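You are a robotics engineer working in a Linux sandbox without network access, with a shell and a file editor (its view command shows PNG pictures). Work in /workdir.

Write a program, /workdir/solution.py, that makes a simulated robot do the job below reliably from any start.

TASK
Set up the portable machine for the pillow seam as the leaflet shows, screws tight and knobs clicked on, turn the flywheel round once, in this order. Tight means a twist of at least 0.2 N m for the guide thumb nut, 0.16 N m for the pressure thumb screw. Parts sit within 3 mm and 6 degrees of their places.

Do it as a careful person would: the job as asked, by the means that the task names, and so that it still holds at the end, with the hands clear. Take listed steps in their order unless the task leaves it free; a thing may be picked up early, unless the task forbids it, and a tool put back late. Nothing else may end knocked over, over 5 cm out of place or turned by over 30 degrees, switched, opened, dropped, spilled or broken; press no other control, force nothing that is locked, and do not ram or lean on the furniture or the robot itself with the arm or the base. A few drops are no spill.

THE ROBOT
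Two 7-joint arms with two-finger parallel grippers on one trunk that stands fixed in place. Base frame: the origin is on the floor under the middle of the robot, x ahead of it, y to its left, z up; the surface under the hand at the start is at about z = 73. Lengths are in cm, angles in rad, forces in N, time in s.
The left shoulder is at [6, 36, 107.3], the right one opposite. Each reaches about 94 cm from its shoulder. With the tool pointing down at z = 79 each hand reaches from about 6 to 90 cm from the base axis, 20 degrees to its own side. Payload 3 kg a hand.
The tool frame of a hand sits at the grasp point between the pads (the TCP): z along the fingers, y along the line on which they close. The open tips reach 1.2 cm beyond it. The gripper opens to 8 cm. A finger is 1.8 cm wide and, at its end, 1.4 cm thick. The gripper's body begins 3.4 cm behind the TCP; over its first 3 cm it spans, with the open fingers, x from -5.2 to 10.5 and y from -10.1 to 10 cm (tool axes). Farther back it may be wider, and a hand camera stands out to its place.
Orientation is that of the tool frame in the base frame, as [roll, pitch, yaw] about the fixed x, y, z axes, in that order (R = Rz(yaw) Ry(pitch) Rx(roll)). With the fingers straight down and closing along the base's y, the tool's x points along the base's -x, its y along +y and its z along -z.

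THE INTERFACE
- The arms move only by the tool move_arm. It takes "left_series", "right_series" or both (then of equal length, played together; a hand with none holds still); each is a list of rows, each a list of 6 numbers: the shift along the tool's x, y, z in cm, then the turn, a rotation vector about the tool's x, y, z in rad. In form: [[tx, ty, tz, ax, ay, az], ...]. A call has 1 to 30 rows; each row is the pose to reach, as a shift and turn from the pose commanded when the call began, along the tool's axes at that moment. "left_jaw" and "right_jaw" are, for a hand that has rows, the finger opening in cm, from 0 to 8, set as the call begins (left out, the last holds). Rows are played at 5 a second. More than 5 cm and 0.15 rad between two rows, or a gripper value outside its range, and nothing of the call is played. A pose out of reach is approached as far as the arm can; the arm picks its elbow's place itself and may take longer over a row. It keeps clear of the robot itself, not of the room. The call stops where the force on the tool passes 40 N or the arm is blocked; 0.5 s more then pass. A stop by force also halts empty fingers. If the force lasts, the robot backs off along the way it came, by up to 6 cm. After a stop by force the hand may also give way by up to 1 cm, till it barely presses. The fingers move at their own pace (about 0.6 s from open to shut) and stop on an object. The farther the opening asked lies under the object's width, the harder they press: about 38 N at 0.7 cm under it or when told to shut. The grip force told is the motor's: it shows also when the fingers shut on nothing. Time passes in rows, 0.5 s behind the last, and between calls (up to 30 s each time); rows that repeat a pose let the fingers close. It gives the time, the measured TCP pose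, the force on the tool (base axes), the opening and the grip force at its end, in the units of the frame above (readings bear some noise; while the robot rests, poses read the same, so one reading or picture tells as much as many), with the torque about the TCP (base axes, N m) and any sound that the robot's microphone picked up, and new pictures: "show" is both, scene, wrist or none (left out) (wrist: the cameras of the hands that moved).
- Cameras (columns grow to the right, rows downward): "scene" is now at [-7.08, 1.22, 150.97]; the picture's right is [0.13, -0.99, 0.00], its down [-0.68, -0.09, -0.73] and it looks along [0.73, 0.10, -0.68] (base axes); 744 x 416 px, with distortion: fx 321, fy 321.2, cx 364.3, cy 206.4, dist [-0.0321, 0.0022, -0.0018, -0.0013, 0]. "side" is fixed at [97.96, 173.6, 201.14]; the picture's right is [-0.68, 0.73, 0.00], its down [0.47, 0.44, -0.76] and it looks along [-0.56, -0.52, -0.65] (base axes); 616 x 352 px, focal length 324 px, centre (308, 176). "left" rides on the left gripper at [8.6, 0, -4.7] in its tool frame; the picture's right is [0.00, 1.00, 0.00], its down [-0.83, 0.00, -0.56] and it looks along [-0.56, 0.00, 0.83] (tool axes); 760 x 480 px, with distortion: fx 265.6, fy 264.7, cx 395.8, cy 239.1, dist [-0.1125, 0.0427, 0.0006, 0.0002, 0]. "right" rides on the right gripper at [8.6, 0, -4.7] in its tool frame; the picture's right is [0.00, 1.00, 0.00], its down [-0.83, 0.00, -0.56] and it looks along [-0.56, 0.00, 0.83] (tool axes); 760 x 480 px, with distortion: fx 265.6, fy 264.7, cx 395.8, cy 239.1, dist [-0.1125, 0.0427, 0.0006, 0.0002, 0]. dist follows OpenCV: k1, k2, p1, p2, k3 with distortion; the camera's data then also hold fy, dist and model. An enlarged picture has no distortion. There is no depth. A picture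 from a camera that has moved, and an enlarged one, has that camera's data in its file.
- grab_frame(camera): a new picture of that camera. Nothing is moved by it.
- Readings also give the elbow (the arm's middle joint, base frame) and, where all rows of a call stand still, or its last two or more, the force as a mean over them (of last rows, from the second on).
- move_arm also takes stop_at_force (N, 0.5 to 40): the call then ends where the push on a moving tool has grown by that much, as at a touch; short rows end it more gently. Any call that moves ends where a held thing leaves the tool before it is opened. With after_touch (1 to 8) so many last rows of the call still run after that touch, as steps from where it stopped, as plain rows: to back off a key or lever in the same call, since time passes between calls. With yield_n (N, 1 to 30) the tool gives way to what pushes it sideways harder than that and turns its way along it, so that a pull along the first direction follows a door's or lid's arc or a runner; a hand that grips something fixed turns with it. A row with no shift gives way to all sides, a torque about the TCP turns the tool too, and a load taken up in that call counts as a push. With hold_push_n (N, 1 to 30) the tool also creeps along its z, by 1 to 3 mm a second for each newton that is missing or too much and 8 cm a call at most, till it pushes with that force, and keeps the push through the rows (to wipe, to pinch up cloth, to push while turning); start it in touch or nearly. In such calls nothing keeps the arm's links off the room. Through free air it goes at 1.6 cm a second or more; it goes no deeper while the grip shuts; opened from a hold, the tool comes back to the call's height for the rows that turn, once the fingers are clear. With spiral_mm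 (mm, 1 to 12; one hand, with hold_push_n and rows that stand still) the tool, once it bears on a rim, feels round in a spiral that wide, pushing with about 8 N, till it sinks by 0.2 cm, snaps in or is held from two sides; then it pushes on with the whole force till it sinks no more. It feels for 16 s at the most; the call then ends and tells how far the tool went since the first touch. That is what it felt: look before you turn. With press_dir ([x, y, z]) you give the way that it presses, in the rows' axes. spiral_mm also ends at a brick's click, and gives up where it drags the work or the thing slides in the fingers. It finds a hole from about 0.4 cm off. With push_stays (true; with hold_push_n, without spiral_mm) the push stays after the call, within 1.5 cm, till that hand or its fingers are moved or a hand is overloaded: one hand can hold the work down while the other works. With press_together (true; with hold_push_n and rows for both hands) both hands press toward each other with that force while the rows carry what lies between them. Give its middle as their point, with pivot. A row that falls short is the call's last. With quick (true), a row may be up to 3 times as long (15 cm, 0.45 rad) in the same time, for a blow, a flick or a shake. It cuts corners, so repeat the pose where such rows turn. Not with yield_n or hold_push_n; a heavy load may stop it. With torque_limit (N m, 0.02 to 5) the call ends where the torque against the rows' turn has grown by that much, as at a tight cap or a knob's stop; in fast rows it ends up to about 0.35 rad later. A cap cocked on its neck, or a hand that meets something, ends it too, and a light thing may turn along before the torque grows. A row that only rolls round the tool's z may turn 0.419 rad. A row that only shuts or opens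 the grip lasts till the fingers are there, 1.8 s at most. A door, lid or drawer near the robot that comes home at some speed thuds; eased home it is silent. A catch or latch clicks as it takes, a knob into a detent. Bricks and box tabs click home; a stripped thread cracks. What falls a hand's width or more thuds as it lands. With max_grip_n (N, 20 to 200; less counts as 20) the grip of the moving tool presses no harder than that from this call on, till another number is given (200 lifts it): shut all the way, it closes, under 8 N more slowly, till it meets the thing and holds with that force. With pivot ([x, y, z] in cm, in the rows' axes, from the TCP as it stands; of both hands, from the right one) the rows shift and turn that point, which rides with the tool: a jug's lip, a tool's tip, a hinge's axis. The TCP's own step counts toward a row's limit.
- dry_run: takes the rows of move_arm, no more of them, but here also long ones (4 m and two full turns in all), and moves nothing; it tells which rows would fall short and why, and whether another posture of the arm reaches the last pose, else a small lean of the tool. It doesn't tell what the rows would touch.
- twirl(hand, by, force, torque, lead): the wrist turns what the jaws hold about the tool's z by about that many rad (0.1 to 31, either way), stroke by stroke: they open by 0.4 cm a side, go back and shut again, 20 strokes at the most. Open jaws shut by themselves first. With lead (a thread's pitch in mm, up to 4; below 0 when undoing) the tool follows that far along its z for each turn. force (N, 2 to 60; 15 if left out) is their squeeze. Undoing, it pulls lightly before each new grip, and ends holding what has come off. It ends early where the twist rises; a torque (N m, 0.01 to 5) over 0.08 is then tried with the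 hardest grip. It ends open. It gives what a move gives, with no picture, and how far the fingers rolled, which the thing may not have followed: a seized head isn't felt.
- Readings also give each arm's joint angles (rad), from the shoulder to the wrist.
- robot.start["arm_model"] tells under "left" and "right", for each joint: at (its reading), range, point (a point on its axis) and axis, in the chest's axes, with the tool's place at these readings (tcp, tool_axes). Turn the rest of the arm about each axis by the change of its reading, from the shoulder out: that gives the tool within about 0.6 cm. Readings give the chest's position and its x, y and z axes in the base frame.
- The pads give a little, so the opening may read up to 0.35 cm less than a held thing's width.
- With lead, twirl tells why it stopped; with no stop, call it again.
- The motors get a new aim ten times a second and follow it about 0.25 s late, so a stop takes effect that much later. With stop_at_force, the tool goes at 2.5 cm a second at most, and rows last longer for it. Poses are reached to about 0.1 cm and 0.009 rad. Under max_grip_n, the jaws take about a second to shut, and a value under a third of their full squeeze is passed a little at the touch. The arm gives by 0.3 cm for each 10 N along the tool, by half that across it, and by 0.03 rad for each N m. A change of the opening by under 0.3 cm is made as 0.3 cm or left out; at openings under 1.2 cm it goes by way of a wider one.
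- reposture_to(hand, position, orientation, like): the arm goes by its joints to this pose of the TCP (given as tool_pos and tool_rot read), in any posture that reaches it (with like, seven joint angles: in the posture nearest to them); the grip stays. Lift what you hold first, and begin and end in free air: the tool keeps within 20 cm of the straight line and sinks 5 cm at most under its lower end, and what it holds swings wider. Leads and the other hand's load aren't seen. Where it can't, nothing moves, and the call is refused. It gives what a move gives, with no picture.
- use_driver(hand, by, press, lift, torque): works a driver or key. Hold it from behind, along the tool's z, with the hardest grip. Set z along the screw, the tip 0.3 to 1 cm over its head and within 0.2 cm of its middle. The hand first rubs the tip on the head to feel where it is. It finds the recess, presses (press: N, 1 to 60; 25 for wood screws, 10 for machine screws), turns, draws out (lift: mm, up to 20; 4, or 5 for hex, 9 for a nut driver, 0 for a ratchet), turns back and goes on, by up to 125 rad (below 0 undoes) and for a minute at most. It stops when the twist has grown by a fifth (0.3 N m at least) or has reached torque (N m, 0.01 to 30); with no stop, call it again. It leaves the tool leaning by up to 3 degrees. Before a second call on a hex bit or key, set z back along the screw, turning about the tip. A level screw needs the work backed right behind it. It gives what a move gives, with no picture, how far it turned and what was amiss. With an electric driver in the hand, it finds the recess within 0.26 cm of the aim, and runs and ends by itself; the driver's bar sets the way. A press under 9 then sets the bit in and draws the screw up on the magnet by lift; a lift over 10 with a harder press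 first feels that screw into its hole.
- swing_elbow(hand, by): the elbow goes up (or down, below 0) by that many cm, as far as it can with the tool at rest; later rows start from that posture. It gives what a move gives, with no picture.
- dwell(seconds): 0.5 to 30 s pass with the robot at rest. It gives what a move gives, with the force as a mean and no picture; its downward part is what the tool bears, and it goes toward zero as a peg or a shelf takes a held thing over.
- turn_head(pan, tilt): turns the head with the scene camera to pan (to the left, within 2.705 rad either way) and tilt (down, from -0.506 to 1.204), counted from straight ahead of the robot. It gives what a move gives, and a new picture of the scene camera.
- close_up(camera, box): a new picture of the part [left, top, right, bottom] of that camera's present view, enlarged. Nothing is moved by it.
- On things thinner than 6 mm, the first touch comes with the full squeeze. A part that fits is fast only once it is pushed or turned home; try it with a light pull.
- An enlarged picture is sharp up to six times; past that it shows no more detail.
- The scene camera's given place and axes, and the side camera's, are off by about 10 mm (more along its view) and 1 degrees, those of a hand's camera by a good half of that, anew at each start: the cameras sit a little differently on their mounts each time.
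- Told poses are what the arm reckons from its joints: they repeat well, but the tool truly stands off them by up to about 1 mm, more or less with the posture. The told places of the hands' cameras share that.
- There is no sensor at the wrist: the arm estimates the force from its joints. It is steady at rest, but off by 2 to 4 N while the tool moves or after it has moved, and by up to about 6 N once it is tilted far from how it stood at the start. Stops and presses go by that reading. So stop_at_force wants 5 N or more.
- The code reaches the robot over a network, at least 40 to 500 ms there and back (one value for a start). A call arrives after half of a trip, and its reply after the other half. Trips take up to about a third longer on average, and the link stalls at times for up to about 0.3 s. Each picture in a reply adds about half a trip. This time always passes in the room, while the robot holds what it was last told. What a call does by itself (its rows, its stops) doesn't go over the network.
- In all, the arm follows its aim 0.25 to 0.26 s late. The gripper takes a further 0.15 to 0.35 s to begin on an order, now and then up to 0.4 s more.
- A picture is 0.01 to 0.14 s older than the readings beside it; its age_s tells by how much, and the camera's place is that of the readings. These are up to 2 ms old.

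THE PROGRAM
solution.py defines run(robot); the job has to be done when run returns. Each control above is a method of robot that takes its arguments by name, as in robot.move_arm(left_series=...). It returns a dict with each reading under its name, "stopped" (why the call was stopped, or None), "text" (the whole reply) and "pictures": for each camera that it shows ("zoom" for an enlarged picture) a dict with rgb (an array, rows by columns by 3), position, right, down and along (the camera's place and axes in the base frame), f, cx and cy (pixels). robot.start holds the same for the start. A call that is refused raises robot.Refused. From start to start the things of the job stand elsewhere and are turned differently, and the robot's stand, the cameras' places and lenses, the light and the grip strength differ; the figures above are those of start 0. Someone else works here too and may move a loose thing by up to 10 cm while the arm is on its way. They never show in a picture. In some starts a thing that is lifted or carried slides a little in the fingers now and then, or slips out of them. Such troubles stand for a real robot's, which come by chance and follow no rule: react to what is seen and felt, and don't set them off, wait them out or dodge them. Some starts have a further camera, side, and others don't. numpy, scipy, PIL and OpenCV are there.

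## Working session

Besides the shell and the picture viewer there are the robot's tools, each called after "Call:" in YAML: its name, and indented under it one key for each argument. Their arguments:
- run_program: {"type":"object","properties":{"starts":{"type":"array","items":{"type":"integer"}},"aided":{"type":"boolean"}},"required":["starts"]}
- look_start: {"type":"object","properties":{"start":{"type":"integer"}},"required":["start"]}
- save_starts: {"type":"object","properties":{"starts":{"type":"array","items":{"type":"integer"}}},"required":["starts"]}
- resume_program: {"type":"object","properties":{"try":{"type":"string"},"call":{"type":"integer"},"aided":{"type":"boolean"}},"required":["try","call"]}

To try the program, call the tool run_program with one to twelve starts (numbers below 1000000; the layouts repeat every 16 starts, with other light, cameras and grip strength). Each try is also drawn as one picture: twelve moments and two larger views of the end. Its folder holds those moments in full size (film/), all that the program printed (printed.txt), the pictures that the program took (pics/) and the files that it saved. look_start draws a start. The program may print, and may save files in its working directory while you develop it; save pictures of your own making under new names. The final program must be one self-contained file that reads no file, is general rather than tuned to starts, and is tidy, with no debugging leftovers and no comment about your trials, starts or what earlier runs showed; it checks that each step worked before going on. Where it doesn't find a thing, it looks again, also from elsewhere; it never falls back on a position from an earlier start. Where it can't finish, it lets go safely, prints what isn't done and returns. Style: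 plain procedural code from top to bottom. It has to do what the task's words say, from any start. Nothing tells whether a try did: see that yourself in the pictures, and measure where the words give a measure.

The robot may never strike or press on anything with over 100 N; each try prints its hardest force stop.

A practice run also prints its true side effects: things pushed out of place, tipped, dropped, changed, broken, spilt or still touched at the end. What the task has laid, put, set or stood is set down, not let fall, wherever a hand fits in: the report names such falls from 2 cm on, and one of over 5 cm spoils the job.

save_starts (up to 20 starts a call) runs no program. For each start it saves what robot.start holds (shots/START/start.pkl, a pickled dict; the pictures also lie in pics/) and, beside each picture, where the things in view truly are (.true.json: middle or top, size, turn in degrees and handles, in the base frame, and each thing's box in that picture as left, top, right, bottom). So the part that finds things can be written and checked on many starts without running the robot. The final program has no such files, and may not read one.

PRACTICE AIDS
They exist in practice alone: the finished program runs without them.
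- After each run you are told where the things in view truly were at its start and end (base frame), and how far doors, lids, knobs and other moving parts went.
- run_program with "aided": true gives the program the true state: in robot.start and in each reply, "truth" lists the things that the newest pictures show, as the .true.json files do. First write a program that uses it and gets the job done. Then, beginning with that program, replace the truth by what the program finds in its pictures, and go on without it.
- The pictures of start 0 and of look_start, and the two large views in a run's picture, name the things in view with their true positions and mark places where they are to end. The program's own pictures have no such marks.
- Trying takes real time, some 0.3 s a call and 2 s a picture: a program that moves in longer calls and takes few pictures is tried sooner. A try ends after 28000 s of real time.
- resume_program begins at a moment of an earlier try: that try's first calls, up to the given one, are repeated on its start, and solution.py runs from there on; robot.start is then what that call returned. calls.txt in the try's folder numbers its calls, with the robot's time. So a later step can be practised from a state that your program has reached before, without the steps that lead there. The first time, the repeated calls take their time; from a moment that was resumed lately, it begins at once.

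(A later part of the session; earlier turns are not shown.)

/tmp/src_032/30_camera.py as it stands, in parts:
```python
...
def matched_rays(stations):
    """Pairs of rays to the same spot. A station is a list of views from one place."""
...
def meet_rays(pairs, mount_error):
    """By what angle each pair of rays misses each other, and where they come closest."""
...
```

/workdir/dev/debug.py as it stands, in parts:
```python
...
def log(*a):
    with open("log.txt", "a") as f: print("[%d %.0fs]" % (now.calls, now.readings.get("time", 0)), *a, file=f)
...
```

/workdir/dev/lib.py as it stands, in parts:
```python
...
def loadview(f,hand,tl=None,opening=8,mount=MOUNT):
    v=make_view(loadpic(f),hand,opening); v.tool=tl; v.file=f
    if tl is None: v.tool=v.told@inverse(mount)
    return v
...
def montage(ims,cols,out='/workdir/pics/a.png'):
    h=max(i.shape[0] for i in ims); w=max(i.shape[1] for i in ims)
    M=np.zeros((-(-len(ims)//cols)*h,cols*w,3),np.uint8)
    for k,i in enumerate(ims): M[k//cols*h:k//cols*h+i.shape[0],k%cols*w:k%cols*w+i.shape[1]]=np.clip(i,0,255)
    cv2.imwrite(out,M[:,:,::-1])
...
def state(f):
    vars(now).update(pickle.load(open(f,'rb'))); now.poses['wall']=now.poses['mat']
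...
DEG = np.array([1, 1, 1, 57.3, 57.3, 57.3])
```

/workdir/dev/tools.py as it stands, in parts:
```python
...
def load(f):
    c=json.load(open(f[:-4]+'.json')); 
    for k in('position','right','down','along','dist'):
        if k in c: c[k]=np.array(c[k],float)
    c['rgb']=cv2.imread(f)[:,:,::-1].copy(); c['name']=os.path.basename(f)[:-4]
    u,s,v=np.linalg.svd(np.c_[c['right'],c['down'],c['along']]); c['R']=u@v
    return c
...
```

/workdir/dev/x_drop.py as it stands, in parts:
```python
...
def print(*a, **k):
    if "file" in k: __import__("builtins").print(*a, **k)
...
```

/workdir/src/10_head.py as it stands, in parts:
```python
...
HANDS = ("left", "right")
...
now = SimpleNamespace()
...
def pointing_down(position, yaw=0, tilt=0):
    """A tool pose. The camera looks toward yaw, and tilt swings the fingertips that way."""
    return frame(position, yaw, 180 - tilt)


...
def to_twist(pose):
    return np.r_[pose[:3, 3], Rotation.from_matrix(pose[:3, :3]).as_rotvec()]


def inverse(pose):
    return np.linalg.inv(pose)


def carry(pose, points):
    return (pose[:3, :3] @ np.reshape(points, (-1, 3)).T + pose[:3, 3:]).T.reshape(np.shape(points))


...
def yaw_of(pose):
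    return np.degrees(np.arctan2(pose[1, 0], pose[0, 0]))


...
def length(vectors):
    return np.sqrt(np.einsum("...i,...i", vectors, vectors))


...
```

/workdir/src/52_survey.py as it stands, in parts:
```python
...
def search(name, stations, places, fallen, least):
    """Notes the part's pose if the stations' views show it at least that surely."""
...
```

```bash
cd /workdir && cat src/42_plan.py
```

```text
# ---------------------------------------------------------------- planning

def make_grip(width, at, facing, tilt, tip):
    """The tool's pose in the part's frame, and the part's width there."""
    lean = np.radians(tilt)
    pose = pointing_down((*at, tip + 1.2 * np.cos(lean) + 0.65 * abs(np.sin(lean))), facing, tilt)
    return shifted(pose, (0, -0.45 * np.sign(tilt) * (abs(tilt) > 40), 0)), width


def fits_hand(name, grip):
    """Whether the part stays clear of the gripper's body."""
    return clearance(carry(inverse(grip[0]), skin(name))[None], hand_shapes(grip[1])[6:])[0] > 0.4


def seating_grips(name):
    way = STEPS[name]
    return [make_grip(way.width, way.at, way.facing, tilt, tip) for tip in way.tips for tilt in way.tilts]


def carrying_grips(name):
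    """Grips for moving a part about. If none of the usual ones gets at it, also odd ones, high enough for a tray's rim."""
    way = STEPS[name]
    holds = list(filter(None, [(way.width, way.at, way.facing, way.tips[-1]), way.other]))
    tilts = (0, 15, 30, -20) + (48, 56, -50, 75, -75, 99, -99) * (name == "pin")
    flips = (0, 180) if len(equal_turns(name)) == 1 else (0,)
    for more_tilts, least_tip in (((), 0), ((22, -30, 40), 0), ((22, -30, 40), 0.68)):
        grips = [make_grip(width, at, facing + flip, tilt, max(tip, least_tip))
                 for width, at, facing, tip in holds for tilt in tilts + more_tilts for flip in flips]
        grips = [grip for grip in grips if fits_hand(name, grip)]
        if approaches(name, now.poses[name], grips):
            break
    return grips


def all_round_grips(name, narrowest=2):
    """Grips on a part's main body from every side, for one that has fallen over or is hemmed in."""
    body, grips = solids(name)[0], []
    sides = [frame(yaw=yaw) for yaw in ((90,) if body.round else (0, 90, 180, 270))]
    sides += [frame(roll=90), frame(roll=-90)] * (narrowest < 2 or not body.round)
    for past, side, along, tilt in product((0.45, 0.15), sides, (-2.7, 2.7) if body.half[1] > 4 else (0,), range(0, 360, 10)):
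        pose = body.pose @ frame((0, along, 0)) @ side @ frame(pitch=tilt) @ frame((past - 1.2) * UP)
        width = round(2 * abs(side[:3, 1]) @ body.half, 2)
        if narrowest < width < 6 and not (body.round and side[2, 2] < 0.5 and tilt) and fits_hand(name, (pose, width)):
            grips.append((pose, width))
    return grips


def height_of(pose):
    """How high over the table the lowest part of the hand is at this tool pose."""
    return carry(pose, [(0, 0, 0), (10.6, 0, -5), (-5.2, 0, -4.6), (0, 10.4, -3.4), (0, -10.4, -3.4)])[:, 2].min() - now.table


def way_out(pose, *offsets):
    """Tool poses from a place by way of the offsets and then up to the travel height; from far out, also inward."""
    path = [pose] + [shifted(pose, offset) for offset in offsets]
    climb = np.array([min(0.4 * (76 - path[-1][0, 3]), 0), 0, max(TRAVEL - height_of(path[-1]), 3)])
    return path + [shifted(path[-1], climb * (part ** 2, 0, part)) for part in (0.15, 0.35, 0.65, 1)]


def way_up(hand):
    """The way from where a hand is to the travel height: straight up, or first out from under the machine's arm."""
    ways = [way_out(tool(hand))[1:]]
    if floor_under(tool(hand)[:3, 3]) > now.table + 1:
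        ways += [way_out(tool(hand), 0.7 * UP, now.poses["machine"][:3, :3] @ (0, -far, 1))[1:] for far in (6, 12)]
    return max(ways, key=lambda way: min(np.min(hand_room(np.array(way[-4:]), round(opening(hand)), obstacles())), 0.3))


def with_grip(approach, grip, offsets):
    """Completes an approach by the pose of the part, the opening of the fingers and the offsets of its way out."""
    vars(approach).update(part=approach.tool @ inverse(grip[0]), width=grip[1], offsets=offsets,
                          opening=round(grip[1] + SLACK + min(approach.room, 1.0), 1))
    return approach


def approaches(name, pose, grips, offsets=(), hands=HANDS, turns=None):
    """The best way for each hand and grip to a part at this pose: {(hand, number of the grip): approach}."""
    best = {}
    for width in {width for _, width in grips}:
        tools = [(number, pose @ frame(yaw=turn) @ grip[0]) for number, grip in enumerate(grips) if grip[1] == width
                 for turn in turns or equal_turns(name)]
        tools = [(number, at) for number, at in tools if at[2, 2] < 0 and abs(at[2, 1]) < 0.2]
        paths = np.reshape([way_out(at, *offsets) for _, at in tools], (-1, len(offsets) + 5, 4, 4))
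        for way in rate_paths(paths, width + SLACK, obstacles(name), hands):
            key = way.hand, tools[way.number][0]
            way.merit -= 1.5 * key[1] / len(grips) + 4 * abs(way.tool[2, 1])
            if key not in best or way.merit > best[key].merit:
                best[key] = with_grip(way, grips[key[1]], offsets)
    if not best and not offsets and floor_under(pose[:3, 3]) > now.table + 1:
        return approaches(name, pose, grips, (1.5 * UP, 1.5 * UP + now.poses["machine"][:3, :3] @ (0, -8, 2)), hands)
    return best


def seat_approaches(name, grips, height=0.0):
    """The ways to a part this high over its seat. The nut needs room for a first stroke."""
    way = STEPS[name]
    lifted = (way.rise - way.sinks) * UP
    return approaches(name, shifted(seat_of(name), (way.sinks + height) * UP), grips,
                      (lifted, lifted + now.poses["machine"][:3, :3] @ way.away), turns=(0, 15, 30) * (name == "nut"))


def best_pair(takes, puts):
    """The merit, take and put of the best transfer that keeps to one hand and one grip."""
    pairs = [(takes[key].merit + puts[key].merit, takes[key], puts[key]) for key in takes if key in puts]
    return max(pairs, key=lambda pair: pair[0], default=None)


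def free_spots(name, pose):
    """Places on the table or the trays where there is room for a part now at this pose, the handiest first."""
    places = grid((40, 85), (-45, 70), 3.0).reshape(-1, 2)
    radius = length(skin(name) - middle(name)).max()
    places = places[on_bench(places - (radius + 1.5, 0)) & on_bench(places + (0, radius + 1.5))]
    spots = np.array([(*place, floor_under(place)) for place in places])
    room = clearance(spots[:, None] + 0.3 * UP, standing(obstacles(name)), 12.0) - radius
    here = (pose[:2, 3] + now.poses["machine"][:2, 3] + (50, 0)) / 3
    chosen = []
    for i in np.argsort(length(places - here) - 3 * np.minimum(room, 6) + 2 * np.maximum(places[:, 0] - 65, 0)):
        if room[i] > 1.5 and all(length(spots[i] - spot) > 7 for spot in chosen):
            chosen.append(spots[i])
    return chosen


def resting_poses(name, spot, leans):
    """Ways to lay a part down at a spot. A lean of None keeps it as it lies."""
    for lean in leans + (PIN_LEAN,) * (name == "pin"):
        lying = levelled(name, now.poses[name])[0] if lean is None else frame(pitch=lean)
        lying = shifted(lying, -carry(lying, middle(name)))
        lift = -carry(lying, skin(name))[:, 2].min()
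        for turn in (0,) if is_round(name) and abs(lying[2, 2]) > 0.99 else (0, 45, -45, 90, -90, 135, -135, 180):
            yield frame(spot + lift * UP, yaw_of(now.poses["machine"]) + turn) @ lying


def plan_move(name, grips, worth=lambda pose: 1.0, leans=(0,)):
    """The take and put that lay a part down at a free spot. worth rates its pose there, or gives None for a useless one."""
    grips = [grips[number] for number in sorted({number for _, number in approaches(name, now.poses[name], grips)})]
    takes, found = approaches(name, now.poses[name], grips), []
    for spot in free_spots(name, now.poses[name])[:12] if takes else ():
        for pose in resting_poses(name, spot, leans):
            merit = worth(pose)
            pair = merit and best_pair(takes, approaches(name, pose, grips, hands={hand for hand, _ in takes}))
            if pair:
                found.append((pair[0] + merit, *pair[1:]))
        if len(found) >= 4:
            break
    if not found:
        raise NoWay(f"no hand can bring the {name} to its place")
    return max(found, key=lambda entry: entry[0])[1:]


def plan_drag(name):
    """How the shut fingertips come down on a part that no grip gets at. Its way out leads into the open."""
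    pose, shapes = now.poses[name], standing(obstacles(name))
    body = carry(pose, skin(name))
    top = body[body[:, 2] > body[:, 2].max() - 0.25]
    spot = inverse(pose) @ frame(top[length(top - top.mean(0) - UP).argmin()])
    grips = [(spot @ make_grip(0, (0, 0), yaw, tilt, 0)[0], 0) for tilt in (0, 20, -20, 40, -40, -60) for yaw in range(0, 360, 20)]
    shifts = np.array([frame(yaw=yaw)[:3, 0] * far for yaw in range(0, 360, 20) for far in (3, 6, 10)])
    rooms = np.array([clearance(body + 0.3 * UP + part * shifts[:, None], shapes, 6.0) for part in np.linspace(0, 1, 11)])
    ends = body.mean(0) + shifts
    free = (rooms.min(0) > np.minimum(rooms[0], 0.3) - 0.05) & (floor_under(ends) == floor_under(body.mean(0))) & on_bench(ends[:, :2] - (5, 0))
    for i in sorted(np.flatnonzero(free), key=lambda i: 0.2 * shifts[i, 0] + 0.1 * length(shifts[i]) - rooms[-1, i]):
        ways = approaches(name, pose, grips, (0.7 * UP, 0.7 * UP + shifts[i]), turns=(0,))
        if ways:
            return max(ways.values(), key=lambda way: way.merit)
    raise NoWay(f"no hand gets at the {name}")


def plan_transfer(name):
    """The take and put that bring a part to its seat, or else to a spot for a new grip; and whether it is the seat.

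    A pin that lies is first stood up on the machine's bed.
    """
    upright = now.poses[name][2, 2] > 0.7
    grips = seating_grips(name) if upright else carrying_grips(name)
    goals = [seat_approaches(name, grips)] if upright else [approaches(name, now.poses["machine"] @ frame(at), grips) for at in STANDS]

    def direct(pose):
        takes = approaches(name, pose, grips, hands={hand for puts in goals for hand, _ in puts})
        return next(filter(None, (best_pair(takes, puts) for puts in goals)), (None,))

    merit, *pair = direct(now.poses[name])
    return (*pair, upright) if pair else (*plan_move(name, carrying_grips(name), lambda pose: direct(pose)[0]), False)


def plan_put_aside():
    """A free spot at which the load can be set down as it is held: upright if that can be, or else as it comes."""
    load = now.load
    for leans, spot in product(((0,), (12,), (90, 180), (25, 78, 110, 155)), free_spots(load.name, load_pose())):
        puts = [put for pose in resting_poses(load.name, spot, leans)
                for put in approaches(load.name, pose, [(inverse(load.held), load.width)], hands=[load.hand]).values()]
        if puts:
            return max(puts, key=lambda put: put.merit)
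    raise Setback(f"there is no room to set the {load.name} down")


def meeting_ways(name, giver, given, taken):
    """Approaches of both hands to a part in the air between them, with these grips; None if they can't meet so."""
    toward = (0, -1 if giver == "left" else 1, 0)
    facing = from_twist(np.r_[0, 0, 0, Rotation.align_vectors([toward], [given[0][:3, 2] - taken[0][:3, 2]])[0].as_rotvec()])
    for x, height in product((48, 58), (20, 38)):
        poses = [frame((x, 5, now.table + height), yaw, spin) @ facing for yaw in (0, 25, -25) for spin in range(0, 360, 30)]
        ways = [{}, {}]
        for found, hand, grip in zip(ways, (giver, other(giver)), (given, taken)):
            paths = np.array([way_out(at, -16 * at[:3, 2]) for at in poses @ grip[0]])
            for way in rate_paths(paths, grip[1] + SLACK, obstacles(name), [hand]):
                found[way.number] = with_grip(way, grip, (-16 * way.tool[:3, 2],))
        pair = best_pair(*ways)
        if pair:
            return pair[1:]
    return None


def plan_handover(name):
    """How one hand takes a part that has fallen over, and passes it to the other, which gets it by its top."""
    grips, aloft, options = all_round_grips(name), frame((now.table + 50) * UP), []
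    from_top = [(frame(yaw=turn) @ pose, width) for pose, width in grips for turn in equal_turns(name)[::6]
                if pose[2, 2] < -0.9 and hand_room(shifted(pose, (now.table - 0.2) * UP)[None], width, [])[0] > 0]
    for (_, number), take in approaches(name, now.poses[name], grips).items():
        giver = placed(hand_shapes(take.width), aloft @ grips[number][0])
        for pose, width in from_top:
            fingers, body = np.min(hand_room(aloft @ pose @ [frame(), frame(-2 * UP)], width, giver), 1)
            if fingers > 0.3 and body > 0.8:
                options.append((take.merit + 3 * min(fingers, 1) + body - 10 * pose[2, 2], take, grips[number], (pose, width)))
    for _, take, given, taken in sorted(options, key=lambda option: -option[0])[:20]:
        ways = meeting_ways(name, take.hand, given, taken)
        if ways:
            return take, *ways
    raise NoWay(f"no hand can turn the {name} over")


def carrying_paths(first, last, body):
    """Ways for a tool that holds these points from one pose to another: straight, or along the machine's front."""
    machine, least = now.poses["machine"], to_twist(last @ inverse(first)) * (0, 0, 0, 1, 1, 1)
    for level, turn in product(range(6, TRAVEL, 3), (least, least - 2 * np.pi * unit(least))):
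        low = [now.table + level - carry(pose, body)[:, 2].min() + pose[2, 3] for pose in (first, last)]
        start, end = (np.r_[pose[:2, 3], max(pose[2, 3], z)] for pose, z in zip((first, last), low))
        ways = [([start, end], [])]
        for lane in (-13, -18):
            near, far = (np.r_[carry(machine, (carry(inverse(machine), at)[0], lane, 0))[:2], max(low)] for at in (start, end))
            ways += product(([start, far], [start, near, far]), ([end], [np.r_[far[:2], end[2]], end]))
        for turning, rest in ways:
            corners = np.array([first[:3, 3], *turning, *rest, last[:3, 3]])
            legs = length(np.diff(corners, axis=0))
            turns = np.r_[0, legs[1:len(turning)] + 0.1, np.zeros(len(rest) + 1)]
            marks = np.cumsum(np.ceil(np.r_[0, np.maximum(legs / 2.5, length(turn) / 0.12 * turns / turns.sum())]))
            steps = np.transpose([np.interp(np.arange(marks[-1] + 1), marks, values)
                                  for values in (*corners.T, np.cumsum([0, *turns]) / turns.sum())])
            path = np.array([from_twist(part * turn) @ first for part in steps[:, 3]])
            path[:, :3, 3] = steps[:, :3]
            yield path


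def hazard(path):
    """How much of a path is high up, over or behind the machine, or by the table's edge."""
    x, y, z = carry(inverse(now.poses["machine"]), path[:, :3, 3]).T
    return np.sum(z + 30 * (abs(x) < 25) * (y > -10) + 20 * ~on_bench(path[:, :2, 3] - (8, 0)) + 100 * ~on_bench(path[:, :2, 3] - (2, 0)))


def safe_route(way_in):
    """Tool poses that carry the load to where a way in begins, at the least hazard. None if the arm can't follow."""
    load, shapes = now.load, obstacles()
    body = carry(load.held, skin(load.name))
    for path in sorted(carrying_paths(tool(load.hand), way_in[0], body), key=hazard):
        room = np.min([clearance(carry_all(path, body), shapes), *hand_room(path, load.width, shapes)], 0)
        sweep = carry_all(path, np.array([(0, 10, 0), (0, -10, 0)]))[..., :2]
        needs = [np.clip(room[end] - 0.1, 0, 0.6) + 0.15 * length(sweep - sweep[end]).max(1) for end in (0, -1)]
        if np.all(room > np.min(needs, 0).clip(0, 1.8)):
            postures, margin = follow(load.hand, [*path, *way_in], joints(load.hand))
            room = forearm_room(load.hand, postures, shapes)
            if margin > 0.15 and room.min() > 0.3 and room[1:len(path)].min() > min(room[0] - 0.1, 1):
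                return path
    return None


def rehearse(machine):
    """Plans the job with the machine at this pose. Returns its merit and the parts that it would shut in."""
    real, now.poses = now.poses, {**now.poses, "machine": machine}
    merit, shut_in = 0 if plan_flywheel([8]) else -30 if plan_flywheel([6]) else -999, []
    for name in filter(real.__contains__, STEPS) if merit > -100 else ():
        try:
            take, put, seated = plan_transfer(name)
            merit += min(take.merit - 5, 0) + (min(put.merit - 4, 0) if seated else -2)
        except Setback:
            if approaches(name, real[name], carrying_grips(name)) or not seat_approaches(name, seating_grips(name)):
                merit -= 100
            else:
                shut_in.append(name)
        now.poses[name] = seat_of(name)
    now.poses = real
    return merit - sum(6 if approaches(name, real[name], carrying_grips(name)) else 100 for name in shut_in), shut_in


def plan_flywheel(backs=(8, 4.5)):
    """The approach to the flywheel, from as far back along its axis as there is room.

    Its first is the tool's pose on the machine as a stroke begins.
    """
    hub = frame(WHEEL, pitch=-90)
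    rolls = [[hub @ frame(yaw=first - part * STROKE) for part in (1, 0.5, 0)] for first in range(0, 360, 20)]
    for back in backs:
        out = back * now.poses["machine"][:3, 0]
        paths = np.array([[*tools[:2], *way_out(tools[2], out)] for tools in now.poses["machine"] @ rolls])
        way = max(rate_paths(paths, 8, obstacles()), key=lambda way: way.merit, default=None)
        if way:
            vars(way).update(first=rolls[way.number][2], out=out)
            return way
    return None


def machine_places():
    """Places for the machine, its front toward the robot; the handiest first."""
    poses = np.array([frame((x, y, now.table), yaw) for x in range(56, 77, 2) for y in range(-16, 30)
                      for yaw in (-90, -80, -70, -100, -110)])
    foot = carry_all(poses, skin_of(SHAPES["machine"][2], 1.5))
    free = (clearance(foot, obstacles("machine")) > 1.2) & on_bench(foot[..., :2] - (3, 0)).all(1)
    poses = np.array([now.poses["machine"], *poses[free]])
    over = carry_all(inverse(poses), np.array([pose[:3, 3] + 12 * UP for name, pose in now.poses.items() if name in STEPS]))
    gaps = np.min([distance_to(shape, over) for shape in solids("machine")], 0)
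    stretch = length(carry_all(poses, np.array([(*WELL, 0)]))[:, 0, :2] - now.arms["left"].points[0, :2])
    cost = (0.4 * abs(stretch - 62) + 0.1 * abs(poses[:, 1, 3]) + 0.1 * abs(np.array([*map(yaw_of, poses)]) + 90)
            + 0.05 * np.sum(np.maximum(14 - gaps, 0) ** 2, 1))
    cost[0] -= 3
    tried = []
    for pose in poses[np.argsort(cost)]:
        if not any(is_near(pose, earlier, 3) for earlier in tried):
            tried.append(pose)
            yield pose


def plan_machine_move(last, highest):
    """How to take the machine by its arm, and its poses on the way to last, lifted as little as may be."""
    first, shapes = now.poses["machine"], obstacles("machine")
    hull = np.vstack([skin_of(shape, 1.2) for shape in solids("machine")[:6]])
    grips = [make_grip(HANDLE.width, HANDLE.at, flip, tilt, HANDLE.tips[0]) for tilt in HANDLE.tilts for flip in (0, 180)]
    takes = sorted(approaches("machine", first, grips).values(), key=lambda take: -take.merit)
    least, shift = yaw_of(inverse(first) @ last), last[:3, 3] - first[:3, 3]
    turns = (least, least - np.copysign(360, least))[:1 + int(abs(least) > 120)]
    for lift, turn, bend in product(np.arange(2, highest, 1.2), turns, [(0, 0, 0), (-4, 0, 0), (0, -4, 0), (0, 4, 0)]):
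        path = np.array([frame(first[:3, 3] + part * shift + np.sin(np.pi * part) * np.array(bend) + lift * UP,
                               yaw_of(first) + part * turn) for part in np.linspace(0, 1, 25)])
        for take in takes if clearance(carry_all(path, hull), shapes).min() > 1.5 else ():
            tools = np.array([first, *path, last, shifted(last, 12 * UP)]) @ inverse(first) @ take.tool
            if follow(take.hand, tools, take.posture)[1] > 0.2:
                return take, path
    return None


def choose_machine_place():
    """A place for the machine, and the parts that have to be fetched from behind it beforehand."""
    rated = []
    for count, place in zip(range(40), machine_places()):
        if np.allclose(place, now.poses["machine"]) or plan_machine_move(place, 4.5 + count):
            rated.append((*rehearse(place), place))
            log("place", place[:2, 3], "%.0f %.1f" % (yaw_of(place), rated[-1][0]), rated[-1][1])  # DEBUG
        if sum(merit > -100 for merit, _, _ in rated) >= 5:
            break
    if not rated:
        raise Setback("there is no room to turn the machine")
    _, shut_in, place = max(rated, key=lambda entry: entry[0])
    return place, shut_in


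def plan_fetch(name, machine):
    """The take and put that bring a part to where it can be reached once the machine stands at this pose."""
    hull = placed(solids("machine"), machine)

    def worth(pose):
        real, now.poses = now.poses, {**now.poses, "machine": machine, name: pose}
        free = clearance(carry(pose, skin(name))[None], hull, 6.0)[0] > 5
        merits = [take.merit for take in approaches(name, pose, carrying_grips(name)).values()] if free else []
        now.poses = real
        return max(merits, default=None)

    return plan_move(name, carrying_grips(name), worth)
```

```bash
cd /workdir && cat > /tmp/a.py <<'EOF'
exec(open('dev/lib.py').read())
for r in sorted(glob.glob('runs/04[14]_start*/state_screw.pkl')):
    state(r); print(r[5:18],'mat',now.poses['mat'][:2,3].round(0),'machine',now.poses['machine'][:2,3].round(0),round(yaw_of(now.poses['machine'])))
EOF
python3 /tmp/a.py; grep -n -A8 "def on_bench" src/*.py; cat dev/t_drop.py; cat src/40_arm.py
```

```text
041_start144/ mat [67. 28.] machine [75. 19.] -89
041_start145/ mat [72.  8.] machine [63. -4.] -101
041_start148/ mat [67. 22.] machine [68. 13.] -99
041_start151/ mat [62. 23.] machine [72. 11.] -89
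041_start152/ mat [73. 12.] machine [68.  3.] -81
041_start153/ mat [78. 17.] machine [76.  9.] -89
041_start154/ mat [62. 13.] machine [64.  2.] -100
041_start155/ mat [68. 18.] machine [73.  8.] -81
041_start157/ mat [57.  7.] machine [66. -1.] -78
041_start158/ mat [62. 28.] machine [66. 18.] -90
041_start159/ mat [68. 22.] machine [71. 15.] -91
044_start164/ mat [67. 22.] machine [66. 13.] -106
044_start165/ mat [72. 17.] machine [71.  8.] -80
044_start168/ mat [73. 12.] machine [70.  4.] -89
044_start169/ mat [78. 18.] machine [70.  8.] -109
044_start170/ mat [62. 13.] machine [64.  2.] -99
044_start171/ mat [68. 17.] machine [72.  8.] -79
044_start172/ mat [68. 27.] machine [66. 19.] -88
044_start173/ mat [57.  7.] machine [62. -2.] -98
src/34_find.py:198:def on_bench(places):
src/34_find.py-199-    """Which places lie on the table top round the mat."""
src/34_find.py-200-    local = (places - now.poses["mat"][:2, 3]) @ now.poses["mat"][:2, :2]
src/34_find.py-201-    return np.all((local > (-24.3, -78)) & (local < (35, 55)), -1)
src/34_find.py-202-
src/34_find.py-203-
src/34_find.py-204-def seat_of(name):
src/34_find.py-205-    return now.poses["machine"] @ frame(STEPS[name].seat)
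src/34_find.py-206-
# drops a part somewhere on its way and plans the recovery: t_drop.py first last
exec(open('/workdir/dev/lib.py').read())
RUNS=[r for r in sorted(glob.glob('runs/041*')+glob.glob('runs/035*')) if os.path.exists(r+'/state_flywheel.pkl')]
def dropped(seed):
    r=np.random.default_rng(seed); R=RUNS[r.integers(len(RUNS))]; name=list(STEPS)[seed%15]
    state(R+'/state_%s.pkl'%name.replace(' ','')); now.failed=[]; now.load=None
    if name not in now.poses: return dropped(seed+15000)
    a,b=now.poses[name][:2,3],seat_of(name)[:2,3]+(now.poses['machine'][:3,:3]@STEPS[name].away)[:2]
    lean=PIN_LEAN if name=='pin' else 0 if r.random()<.45 else r.choice(leans_of(name,True))
    L=frame(yaw=r.uniform(0,360))@frame(pitch=lean)@frame(-middle(name)); sh=standing(obstacles(name))
    while True:
        p=a+(b-a)*r.random()+r.normal(size=2)*(3 if r.random()<.7 else 8); d=unit(r.normal(size=2))
        for k in range(60):
            q=p+d*.15*k; P=frame((*q,floor_under(q)-carry(L,skin(name))[:,2].min()))@L
            if on_bench(q) and clearance(carry(P,skin(name))[None]+.05*UP,sh)[0]>0 and not is_taken(name,P):
                now.poses[name]=P; return R,name,lean
def chain(name):
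    out=[]
    for _ in range(5):
        P=now.poses[name]
        try:
            if P[2,2]<.7 and name!='pin':
                if is_round(name) and P[2,2]>-.5: take,put=plan_move(name,all_round_grips(name),leans=(0,12)); out.append('tip')
                else: plan_handover(name); return out+['over']
            else:
                take,put,direct=plan_transfer(name); out.append('move')
                if direct: return out
            now.poses[name]=levelled(name,put.part)[0]
        except Setback as e:
            try: now.poses[name]=plan_move(name,all_round_grips(name,1),lambda P:10-8*P[0,2],(None,))[1].part; out.append('clear'); continue
            except Setback: pass
            try: way=plan_drag(name); now.poses[name]=shifted(P,way.offsets[1]-way.offsets[0]); out.append('drag')
            except Setback: return out+['FAIL']
    return out+['FAIL loop']
if __name__=='__main__' and len(sys.argv)>1:
    for seed in (range(int(sys.argv[1]),int(sys.argv[2])) if len(sys.argv)>2 else eval(sys.argv[1])):
        R,name,lean=dropped(seed); c=carry(now.poses[name],middle(name)); m=carry(inverse(now.poses['machine']),c); t=time.time()
        near=sorted((round(clearance(carry(now.poses[name],skin(name))[None]+.3*UP,standing(placed(solids(n),P)),9.)[0],1),n) for n,P in now.poses.items() if n!=name)[:2]
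        print(seed,R[-3:],name,lean,'at %.0f,%.0f,%.0f m %.0f,%.0f'%(*c-73*UP,*m[:2]),' '.join('%s %.1f'%(n,d) for d,n in near),chain(name),'%.0fs'%(time.time()-t),flush=True)
# ---------------------------------------------------------------- what the arms can reach

def read_arm(start, hand):
    model, chest = start["arm_model"][hand], frame(start["chest position"])
    chest[:3, :3] = np.transpose(start["chest axes"])
    low, high = np.transpose(model["range"])
    low[3] = 0.5    # the elbow is straight there
    return SimpleNamespace(at=np.array(model["at"]), low=low, high=high, tool=tool(hand),
                           points=carry(chest, model["point"]), axes=unit(model["axis"] @ chest[:3, :3].T))


def arm_frames(hand, angles):
    """For rows of joint angles: the tool's poses, and the joints' points and axes."""
    arm, chain, points, axes = now.arms[hand], np.tile(np.eye(4), (len(angles), 1, 1)), [], []
    for point, axis, angle in zip(arm.points, arm.axes, (angles - arm.at).T):
        points.append(chain[:, :3, :3] @ point + chain[:, :3, 3])
        axes.append(chain[:, :3, :3] @ axis)
        chain[:, :3, :3] = chain[:, :3, :3] @ Rotation.from_rotvec(angle[:, None] * axis).as_matrix()
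        chain[:, :3, 3] = points[-1] - chain[:, :3, :3] @ point
    return chain @ arm.tool, np.stack(points, 1), np.stack(axes, 1)


def solve_arm(hand, goals, angles, rounds, ease=0.0):
    """Joint angles for the goals, and how far they stay from the limits (below zero if a goal is missed).

    With ease, the elbow also moves up, and away from the limits and the wall.
    """
    arm = now.arms[hand]
    for count in range(rounds):
        tools, points, axes = arm_frames(hand, angles)
        miss = np.c_[(goals[:, :3, 3] - tools[:, :3, 3]) / 50,
                     Rotation.from_matrix(goals[:, :3, :3] @ tools[:, :3, :3].swapaxes(1, 2)).as_rotvec()]
        effect = np.concatenate([np.cross(axes, tools[:, None, :3, 3] - points) / 50, axes], 2).swapaxes(1, 2)
        wish = np.clip(angles, arm.low + 0.4, arm.high - 0.4) - angles - angles * (0, 0, 0.15, 0, 0.15, 0, 0)
        if "wall" in now.poses:
            crowding = np.maximum(now.poses["wall"][1, 3] + WALL + 18 - points[:, 3, 1], 0)
            wish[:, :3] += crowding[:, None] * np.cross(axes[:, :3], points[:, 3:4] - points[:, :3])[..., 1] / 300
        wish = wish[..., None] * ease * (count < rounds - 4)
        change = wish + effect.swapaxes(1, 2) @ np.linalg.solve(effect @ effect.swapaxes(1, 2) + 1e-4 * np.eye(6),
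                                                                miss[..., None] - effect @ wish)
        change = change[..., 0] / np.maximum(1, abs(change).max(1) / 0.4)
        angles = np.clip(angles + change, arm.low, arm.high)
    return angles, np.where(length(miss) < 0.005, np.minimum(angles - arm.low, arm.high - angles).min(1), -1)


def postures_for(hand, goals):
    """The easiest posture for each goal."""
    arm, found = now.arms[hand], []
    for wrist in np.linspace(arm.low[6], arm.high[6], 7)[1::2]:
        found.append(solve_arm(hand, goals, np.tile([0.3, 0.4, 0, 1.8, 0, 1.0, wrist], (len(goals), 1)), 30, 0.8))
    angles, margins = map(np.array, zip(*found))
    best = np.argmax(np.minimum(margins, 0.3) - 0.1 * abs(angles[..., 4]), 0)
    return angles[best, np.arange(len(goals))]


def follow(hand, path, posture):
    """The postures along a path, and how far they stay from the limits."""
    postures, margin = [posture], 1.0
    for pose in path:
        angles, margins = solve_arm(hand, pose[None], postures[-1][None], 6)
        postures.append(angles[0])
        margin = min(margin, margins[0])
    return np.array(postures[1:]), margin


def obstacles(*but):
    return [shape for shape in known_shapes(*but) if shape.colour]


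def standing(shapes):
    """Those that stand out over the trays' floors."""
    return [shape for shape in shapes if shape.pose[2, 3] + shape.half[2] > now.table + 0.9 or shape.half[0] < 9]


def clearance(points, shapes, enough=3.0):
    """For each set of points, how near it comes to the shapes."""
    gaps, centres = np.full(len(points), enough), points.mean(1)
    radii = length(points - centres[:, None]).max(1)
    for shape in shapes:
        near = distance_to(shape, centres) - radii < np.where(gaps > 0, gaps, -np.inf)
        if near.any():
            gaps[near] = np.minimum(gaps[near], distance_to(shape, points[near]).min(1))
    return gaps


def carry_all(poses, points):
    return points @ poses[:, :3, :3].swapaxes(1, 2) + poses[:, None, :3, 3]


def hand_room(poses, opening, shapes):
    """How much room the fingers and the rest of the hand have at each pose."""
    fingers = carry_all(poses, np.vstack([skin_of(shape, 0.45) for shape in hand_shapes(opening)[:6]]))
    body = carry_all(poses, np.vstack([skin_of(shape, 1.1) for shape in hand_shapes(opening)[6:]]))
    grounded = np.minimum(clearance(fingers, shapes), fingers[..., 2].min(1) - now.table) < -0.2
    return (np.where(grounded, -1, clearance(fingers + 0.25 * UP, standing(shapes))),
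            np.minimum(clearance(body, shapes), body[..., 2].min(1) - now.table))


def other(hand):
    return HANDS[hand == "left"]


def forearm_room(hand, angles, shapes):
    """How far the arm stays from the shapes, the table and the other hand in each posture."""
    tools, points, axes = arm_frames(hand, angles)
    elbow, wrist, flange, inward = points[:, 3], points[:, 5], points[:, 6], (8.2 if hand == "right" else -8.2) * axes[:, 5]
    balls = np.stack([flange - back * tools[:, :3, 2] for back in (0, 4.5, 9, 13.5)]
                     + [wrist + part * (elbow - wrist) + side * inward * (1 - part)
                        for part in (0, 0.15, 0.3, 0.5, 0.75, 1) for side in (0, 1)], 1)
    apart = length(np.hstack([balls[..., :2], tools[:, None, :2, 3]]) - PARKED[other(hand)]).min(1) - 18
    return np.min([clearance(balls, shapes, 10.0), clearance(points[:, 2:4], shapes, 14.0) - 4,
                   balls[..., 2].min(1) - now.table, apart], 0) - 5.5


def is_near(pose, second, distance):
    """Whether two poses are alike, a turn of 4 degrees counting as about a centimetre."""
    return length(to_twist(inverse(pose) @ second) * (1, 1, 1, 15, 15, 15)) < distance


def rate_paths(paths, opening, shapes, hands=HANDS):
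    """Rates ways out from a place. paths[i] lists tool poses from that place to the travel height.

    For each hand that can follow one, yields an approach: its merit, both its ends, the posture at its top and the
    room that the fingers have. It counts for less if something blocks the camera's sight or the closing fingers, or if
    one like it has failed.
    """
    fingers, body = np.full((2, len(paths)), 3.0)
    for poses in paths.swapaxes(0, 1):
        free = (fingers > 0) & (body > 0.1)
        if free.any():
            fingers[free], body[free] = np.minimum((fingers[free], body[free]), hand_room(poses[free], opening, shapes))
    numbers = np.flatnonzero((fingers > 0) & (body > 0.1))
    if not len(numbers):
        return
    sight = carry_all(paths[numbers, 0], np.linspace((1, 0, 0), (8.4, 0, -4.6), 12))
    hampered = (clearance(sight, standing(shapes)) < 0.3) | (hand_room(paths[numbers, 0], opening - SLACK, shapes)[0] < 0)
    for hand in hands:
        angles, margin, room = postures_for(hand, paths[numbers, 0]), 0.4, 3.0
        for poses in paths[numbers].swapaxes(0, 1):
            angles, margins = solve_arm(hand, poses, angles, 10)
            margin, room = np.minimum(margin, margins), np.minimum(room, forearm_room(hand, angles, shapes))
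        for i in np.flatnonzero((margin > 0.1) & (room > 0.3)):
            merit = 3 * min(fingers[numbers[i]], 0.8) + 1.5 * np.sqrt(body[numbers[i]]) + 0.3 * room[i] + 6 * margin[i]
            merit -= 3 * (hampered[i] + sum(is_near(pose, paths[numbers[i], 0], 4) for pose in now.failed))
            yield SimpleNamespace(hand=hand, number=numbers[i], merit=merit - 0.2 * abs(angles[i, [2, 4, 6]]).sum(),
                                  tool=paths[numbers[i], 0], top=paths[numbers[i], -1], posture=angles[i], room=fingers[numbers[i]])
```

```bash
cd /workdir && cat > dev/t_cal2.py <<'EOF'
exec(open('/workdir/dev/lib.py').read())
def stations(run,h):
    state(run+'/state_machine.pkl')
    fs=[f for f in sorted(glob.glob(run+'/pics/*.png'),key=lambda f:int(os.path.basename(f).split('_')[0])) if '/000_' not in f][:50]
    return [[loadview(f,h,None,8,now.first[h].mount) for f in fs[5*i:5*i+5]] for i in (range(5) if h=='left' else range(5,10))]
if __name__=='__main__':
  for a in sys.argv[1:]:
    run,h='runs/'+a[:-1],{'l':'left','r':'right'}[a[-1]]
    S=stations(run,h); pairs=matched_rays([v[1:] for v in S]); E=now.mount_error[h]
    print(a,to_twist(E)*DEG)
    for (i,j),p in zip(combinations(range(5),2),pairs):
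        m,s=meet_rays([p],E); k=abs(m)<.0015; z=s[k,2]; z=z[abs(z-73)<.5]
        print('  %d-%d n%d in%d rms %.2f z %.2f|'%(i,j,len(m),k.sum(),1e3*np.sqrt(np.mean(m[k]**2)),np.median(z)-73),end='' if (i,j) not in((0,4),(1,4),(3,4)) else '\n')
EOF
python3 dev/t_cal2.py 044_start167l 044_start167r 035_start137r 032_start115l 044_start171l 2>&1 | grep -v Warn; grep -n -A16 "^def hand_shapes" src/20_shapes.py; nproc
```

```text
  return _methods._mean(a, axis=axis, dtype=dtype,
  ret = ret.dtype.type(ret / rcount)
044_start167l [-0.197 -0.132 -1.187 -0.44   0.134  1.063]
  0-1 n154 in24 rms 0.90 z nan|  0-2 n128 in32 rms 0.82 z 0.34|  0-3 n126 in23 rms 0.37 z 0.00|  0-4 n108 in1 rms 1.30 z 0.22|
  1-2 n160 in63 rms 0.68 z 0.22|  1-3 n71 in13 rms 0.51 z -0.05|  1-4 n120 in16 rms 0.68 z 0.04|
  2-3 n136 in49 rms 0.72 z -0.26|  2-4 n198 in130 rms 0.91 z 0.07|  3-4 n86 in5 rms 0.76 z 0.24|
044_start167r [ 0.065  0.307 -0.25  -0.727 -0.354  0.134]
  0-1 n182 in98 rms 0.41 z -0.07|  0-2 n89 in13 rms 0.39 z -0.12|  0-3 n287 in182 rms 0.39 z -0.08|  0-4 n208 in94 rms 0.40 z 0.26|
  1-2 n167 in21 rms 0.43 z -0.04|  1-3 n241 in122 rms 0.48 z -0.02|  1-4 n340 in162 rms 0.31 z -0.03|
  2-3 n72 in22 rms 0.72 z 0.09|  2-4 n57 in10 rms 0.71 z 0.03|  3-4 n325 in198 rms 0.41 z 0.06|
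035_start137r [-1.024 -0.723 -0.279 -0.728  0.091 -0.112]
  0-1 n134 in69 rms 0.68 z 0.21|  0-2 n149 in63 rms 0.29 z 0.11|  0-3 n94 in7 rms 0.85 z 0.22|  0-4 n94 in19 rms 0.76 z -0.10|
  1-2 n126 in27 rms 0.48 z 0.00|  1-3 n88 in28 rms 0.82 z 0.16|  1-4 n49 in6 rms 0.78 z -0.07|
  2-3 n89 in22 rms 0.88 z 0.21|  2-4 n21 in3 rms 1.07 z -0.02|  3-4 n59 in6 rms 0.87 z -0.14|
Traceback (most recent call last):
  File "/workdir/dev/t_cal2.py", line 9, in <module>
    S=stations(run,h); pairs=matched_rays([v[1:] for v in S]); E=now.mount_error[h]
                             ~~~~~~~~~~~~^^^^^^^^^^^^^^^^^^^^
  File "/workdir/src/30_camera.py", line 43, in matched_rays
    features.append((views[0].told, np.vstack(rays), np.vstack(looks)))
                     ~~~~~^^^
IndexError: list index out of range
106:def hand_shapes(opening):
107-    """The gripper in the tool frame: six pieces of the fingers, the body, and what stands out from it."""
108-    gap = opening / 2
109-    finger = [block((-0.9, 0.9), (gap, gap + 1.45), (-0.6, 1.2), "black"),
110-              block((-1.0, 1.0), (gap + 0.1, gap + 2.1), (-1.6, -0.6), "white"),
111-              block((-1.05, 1.05), (gap + 0.6, gap + 2.7), (-3.4, -1.6), "white")]
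112-    return finger + placed(finger, frame(yaw=180)) + [
113-        block((-2.1, 2.1), (-10.4, 10.4), (-11, -3.4), "white"),
114-        block((-5.25, 3.2), (-2.2, 2.2), (-11, -4.6), "black"),
115-        block((3.2, 10.6), (-1.6, 1.6), (-9.5, -5.0), "black"),
116-        block((-2.5, 2.5), (-9, 9), (-14.5, -11), "white"),
117-        drum(4.5, (-17, -11), "white")]
118-
119-
2
```

```bash
cd /workdir && cat > /tmp/a.py <<'EOF'
__name__='x'; exec(open('dev/t_cal2.py').read())
R=[r for r in sorted(glob.glob('runs/0[34]*_start*')) if len(glob.glob(r+'/pics/*.png'))>54 and os.path.exists(r+'/state_machine.pkl') and os.path.exists(r+'/state_survey.pkl')]
print(len(R),[r[5:] for r in R])
ims=[]
for r,h in (('runs/044_start167','left'),('runs/044_start167','right'),('runs/044_start171','left')):
    S=stations(r,h); im=np.median([v[0].image for v in S],0).astype(np.uint8)
    ims.append(cv2.resize(im[300:480,190:600],None,fx=2.4,fy=2.4,interpolation=cv2.INTER_CUBIC))
montage(ims,1)
EOF
python3 /tmp/a.py; df -h /workdir | tail -1
```

```text
37 ['035_start128', '035_start129', '035_start130', '035_start131', '035_start132', '035_start133', '035_start134', '035_start135', '035_start136', '035_start137', '035_start139', '035_start143', '041_start144', '041_start145', '041_start148', '041_start151', '041_start152', '041_start153', '041_start154', '041_start155', '041_start156', '041_start157', '041_start158', '041_start159', '043_start160', '043_start161', '043_start162', '043_start163', '044_start164', '044_start165', '044_start167', '044_start168', '044_start169', '044_start170', '044_start171', '044_start172', '044_start173']
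/dev/vda        252G  9.3G   72G  12% /
```

View /workdir/pics/a.png

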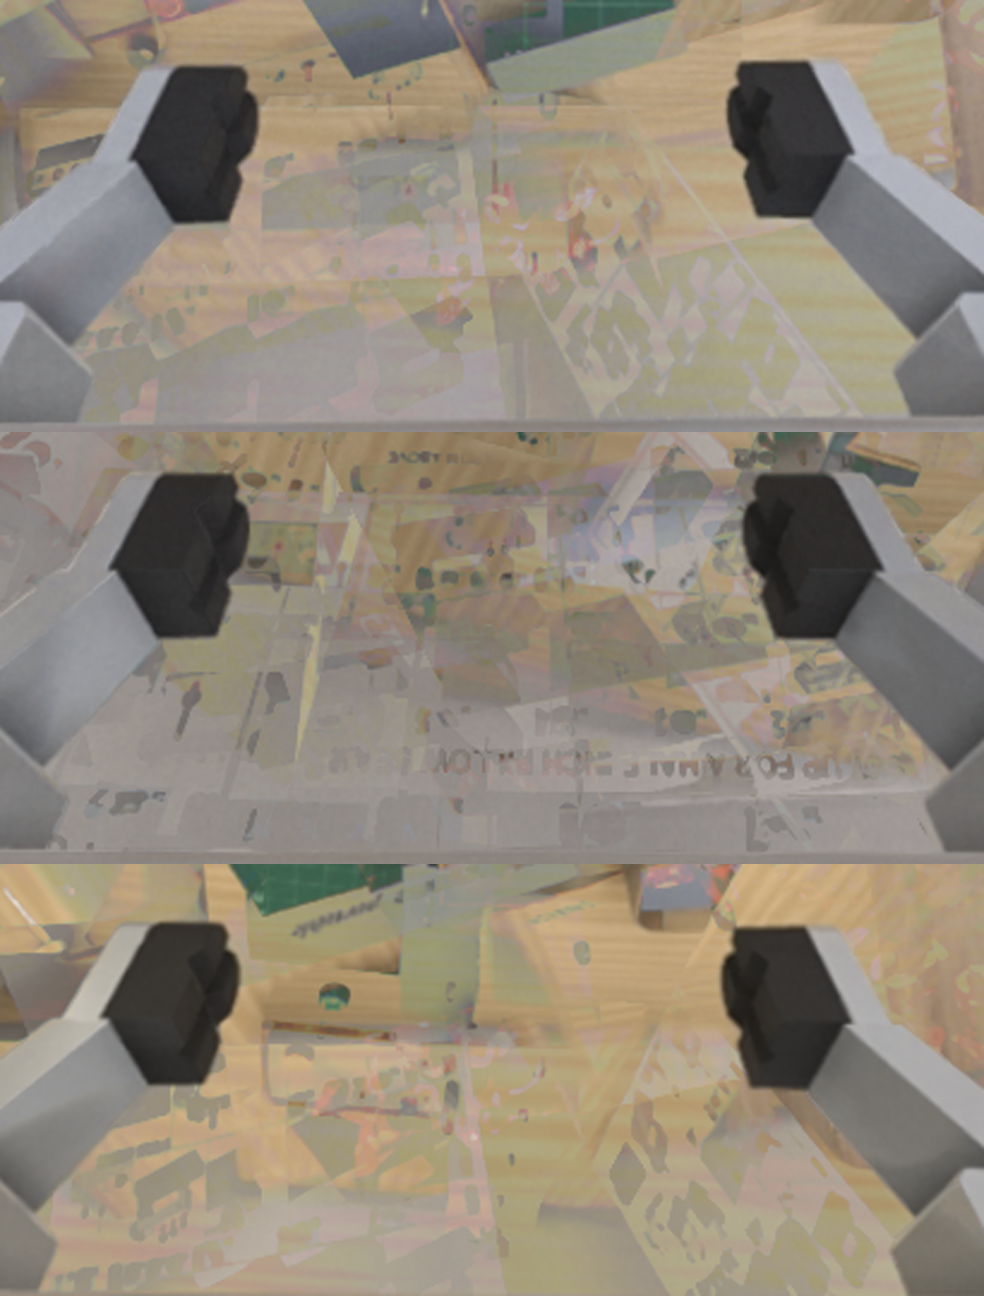

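```bash
cd /workdir && cat > dev/t_cal3.py <<'EOF'
import sys; part=int(sys.argv[1])
__name__='x'; exec(open('dev/t_cal2.py').read())
R=[r for r in sorted(glob.glob('runs/0[34]*_start*')) if len(glob.glob(r+'/pics/*.png'))>54 and os.path.exists(r+'/state_machine.pkl') and os.path.exists(r+'/state_survey.pkl')]
D={}
for r in R:
    h=HANDS[part]
    S=stations(r,h); pairs=matched_rays([v[1:] for v in S])
    D[r[5:],h]=dict(pairs=pairs,E=now.mount_error[h],T=now.tool_error[h],mount=now.first[h].mount,lens=S[0][0].lens,grey=np.array([v[0].image.max(2) for v in S]),told=[v[1].told for v in S])
pickle.dump(D,open('dev/cal3_%d.pkl'%part,'wb'))
EOF
time (python3 dev/t_cal3.py 0 & python3 dev/t_cal3.py 1; wait)
```

```text
real	1m35.531s
user	2m36.842s
sys	0m26.918s
```

```bash
cd /workdir && cat > dev/t_cal4.py <<'EOF'
exec(open('/workdir/dev/lib.py').read())
D={**pickle.load(open('dev/cal3_0.pkl','rb')),**pickle.load(open('dev/cal3_1.pkl','rb'))}
def pad_rays(d):
    g=np.sort(d['grey'],0)[3].astype(float); out=[]
    for s in(-1,1):
        p=carry(d['lens']@inverse(d['mount']@d['E'])[:3],(0,4.5*s,.2)); u,v=(p[:2]/p[2]).astype(int)
        w=g[v-60:v+60,u-60:u+60]; dark=np.median(w[50:70,50:70]); th=(dark+np.median(w))/2
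        n,lab,st,c=cv2.connectedComponentsWithStats(cv2.morphologyEx((w<dark+.35*(np.median(w)-dark)).astype(np.uint8),cv2.MORPH_OPEN,np.ones((5,5))))
        k=1+st[1:,4].argmax(); out.append((np.linalg.inv(d['lens'])@(*(c[k]+(u-60,v-60)),1),st[k,4]))
    return np.array([o[0] for o in out]),[o[1] for o in out]
def mid(d,E,gap=9.16):
    C=d['mount']@E; a,b=pad_rays(d)[0]@C[:3,:3].T
    t,res=np.linalg.lstsq(np.c_[-a,b],(0,gap,0),rcond=None)[:2]
    return np.r_[C[:3,3]+(a*t[0]+b*t[1])/2,np.sqrt(res)]
if __name__=='__main__':
    M=np.array([mid(d,d['E']) for d in D.values()]); m=np.median(M,0); print(m,M.std(0),1.48*np.median(abs(M-m),0))
    print('vs centre_tool',np.std(M[:,1]-[d['T'][1,3] for d in D.values()]))
    for (k,d),x in zip(D.items(),M):
        if length((x-m)[:3])>.2: print(k,x-m,pad_rays(d)[1],to_twist(d['E'])[:3])
    Z=np.array([to_twist(d['E'])[:3] for d in D.values()]); print(Z.std(0), np.linalg.lstsq(np.c_[Z,np.ones(len(Z))],M[:,:3],rcond=None)[0])
EOF
python3 dev/t_cal4.py
```

```text
[-0.091  0.008  0.267  0.009] [0.097 0.083 0.069 0.01 ] [0.1   0.093 0.055 0.007]
vs centre_tool 0.022185873356884683
('035_start135', 'left') [-0.114 -0.131  0.103  0.001] [np.int32(2427), np.int32(2410)] [-0.032 -0.162 -0.771]
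('035_start143', 'left') [-0.192  0.088  0.06   0.014] [np.int32(2825), np.int32(2937)] [-0.391  0.438 -0.151]
('041_start145', 'left') [-0.086 -0.14   0.125 -0.002] [np.int32(3397), np.int32(3286)] [0.087 0.261 0.324]
('044_start167', 'left') [ 0.193 -0.356 -0.314  0.057] [np.int32(2471), np.int32(2455)] [-0.197 -0.132 -1.187]
('035_start137', 'right') [ 0.355 -0.11   0.153  0.009] [np.int32(2703), np.int32(3222)] [-1.024 -0.723 -0.279]
('044_start172', 'right') [-0.19  -0.095  0.031  0.002] [np.int32(3105), np.int32(3301)] [-0.282 -0.149  0.115]
[0.362 0.325 0.682] [[-0.024  0.029 -0.011]
 [-0.076  0.012 -0.002]
 [ 0.019  0.004 -0.01 ]
 [-0.091 -0.013  0.269]]
```

```bash
cd /workdir && cat > /tmp/a.py <<'EOF'
__name__='x'; exec(open('dev/t_cal4.py').read())
M={k:mid(d,d['E'])[:3]-(-.091,0,.267) for k,d in D.items()}
X=[];Y=[]
for (r,h),off in M.items():
    R=None;e=[]
    for l in open('runs/'+r+'/log.txt'):
        m=re.search(r'plan \D*?([lr])\(\S+ y(\S+) t(\S+)',l)
        if m: R=pointing_down((0,0,0),float(m[2]),float(m[3]))[:3,:3] if m[1]==h[0] and abs(float(m[3]))<50 else None
        m=re.search(r'seen (\S+) \[.*?\] ERR \[(.*?)\]',l)
        if m and R is not None and float(m[1])>.6: e.append(np.array([float(x) for x in m[2].split()])@R)
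    if len(e)>8: X.append(off);Y.append(np.median(e,0))
X,Y=np.array(X),np.array(Y); k=length(X)<.3; print(len(X),k.sum())
for i in range(3): print('xyz'[i],'slope %.2f corr %.2f  mean %.2f std before %.3f after %.3f'%(np.polyfit(X[k,i],Y[k,i],1)[0],np.corrcoef(X[k,i],Y[k,i])[0,1],Y[k,i].mean(),Y[k,i].std(),(Y-X)[k,i].std()))
print(np.c_[X,Y][~k])
EOF
python3 /tmp/a.py
```

```text
66 65
x slope 0.52 corr 0.77  mean -0.01 std before 0.055 after 0.053
y slope 0.68 corr 0.70  mean 0.02 std before 0.068 after 0.053
z slope 0.85 corr 0.69  mean -0.04 std before 0.072 after 0.053
[[ 0.193 -0.348 -0.314  0.14  -0.234 -0.373]]
```

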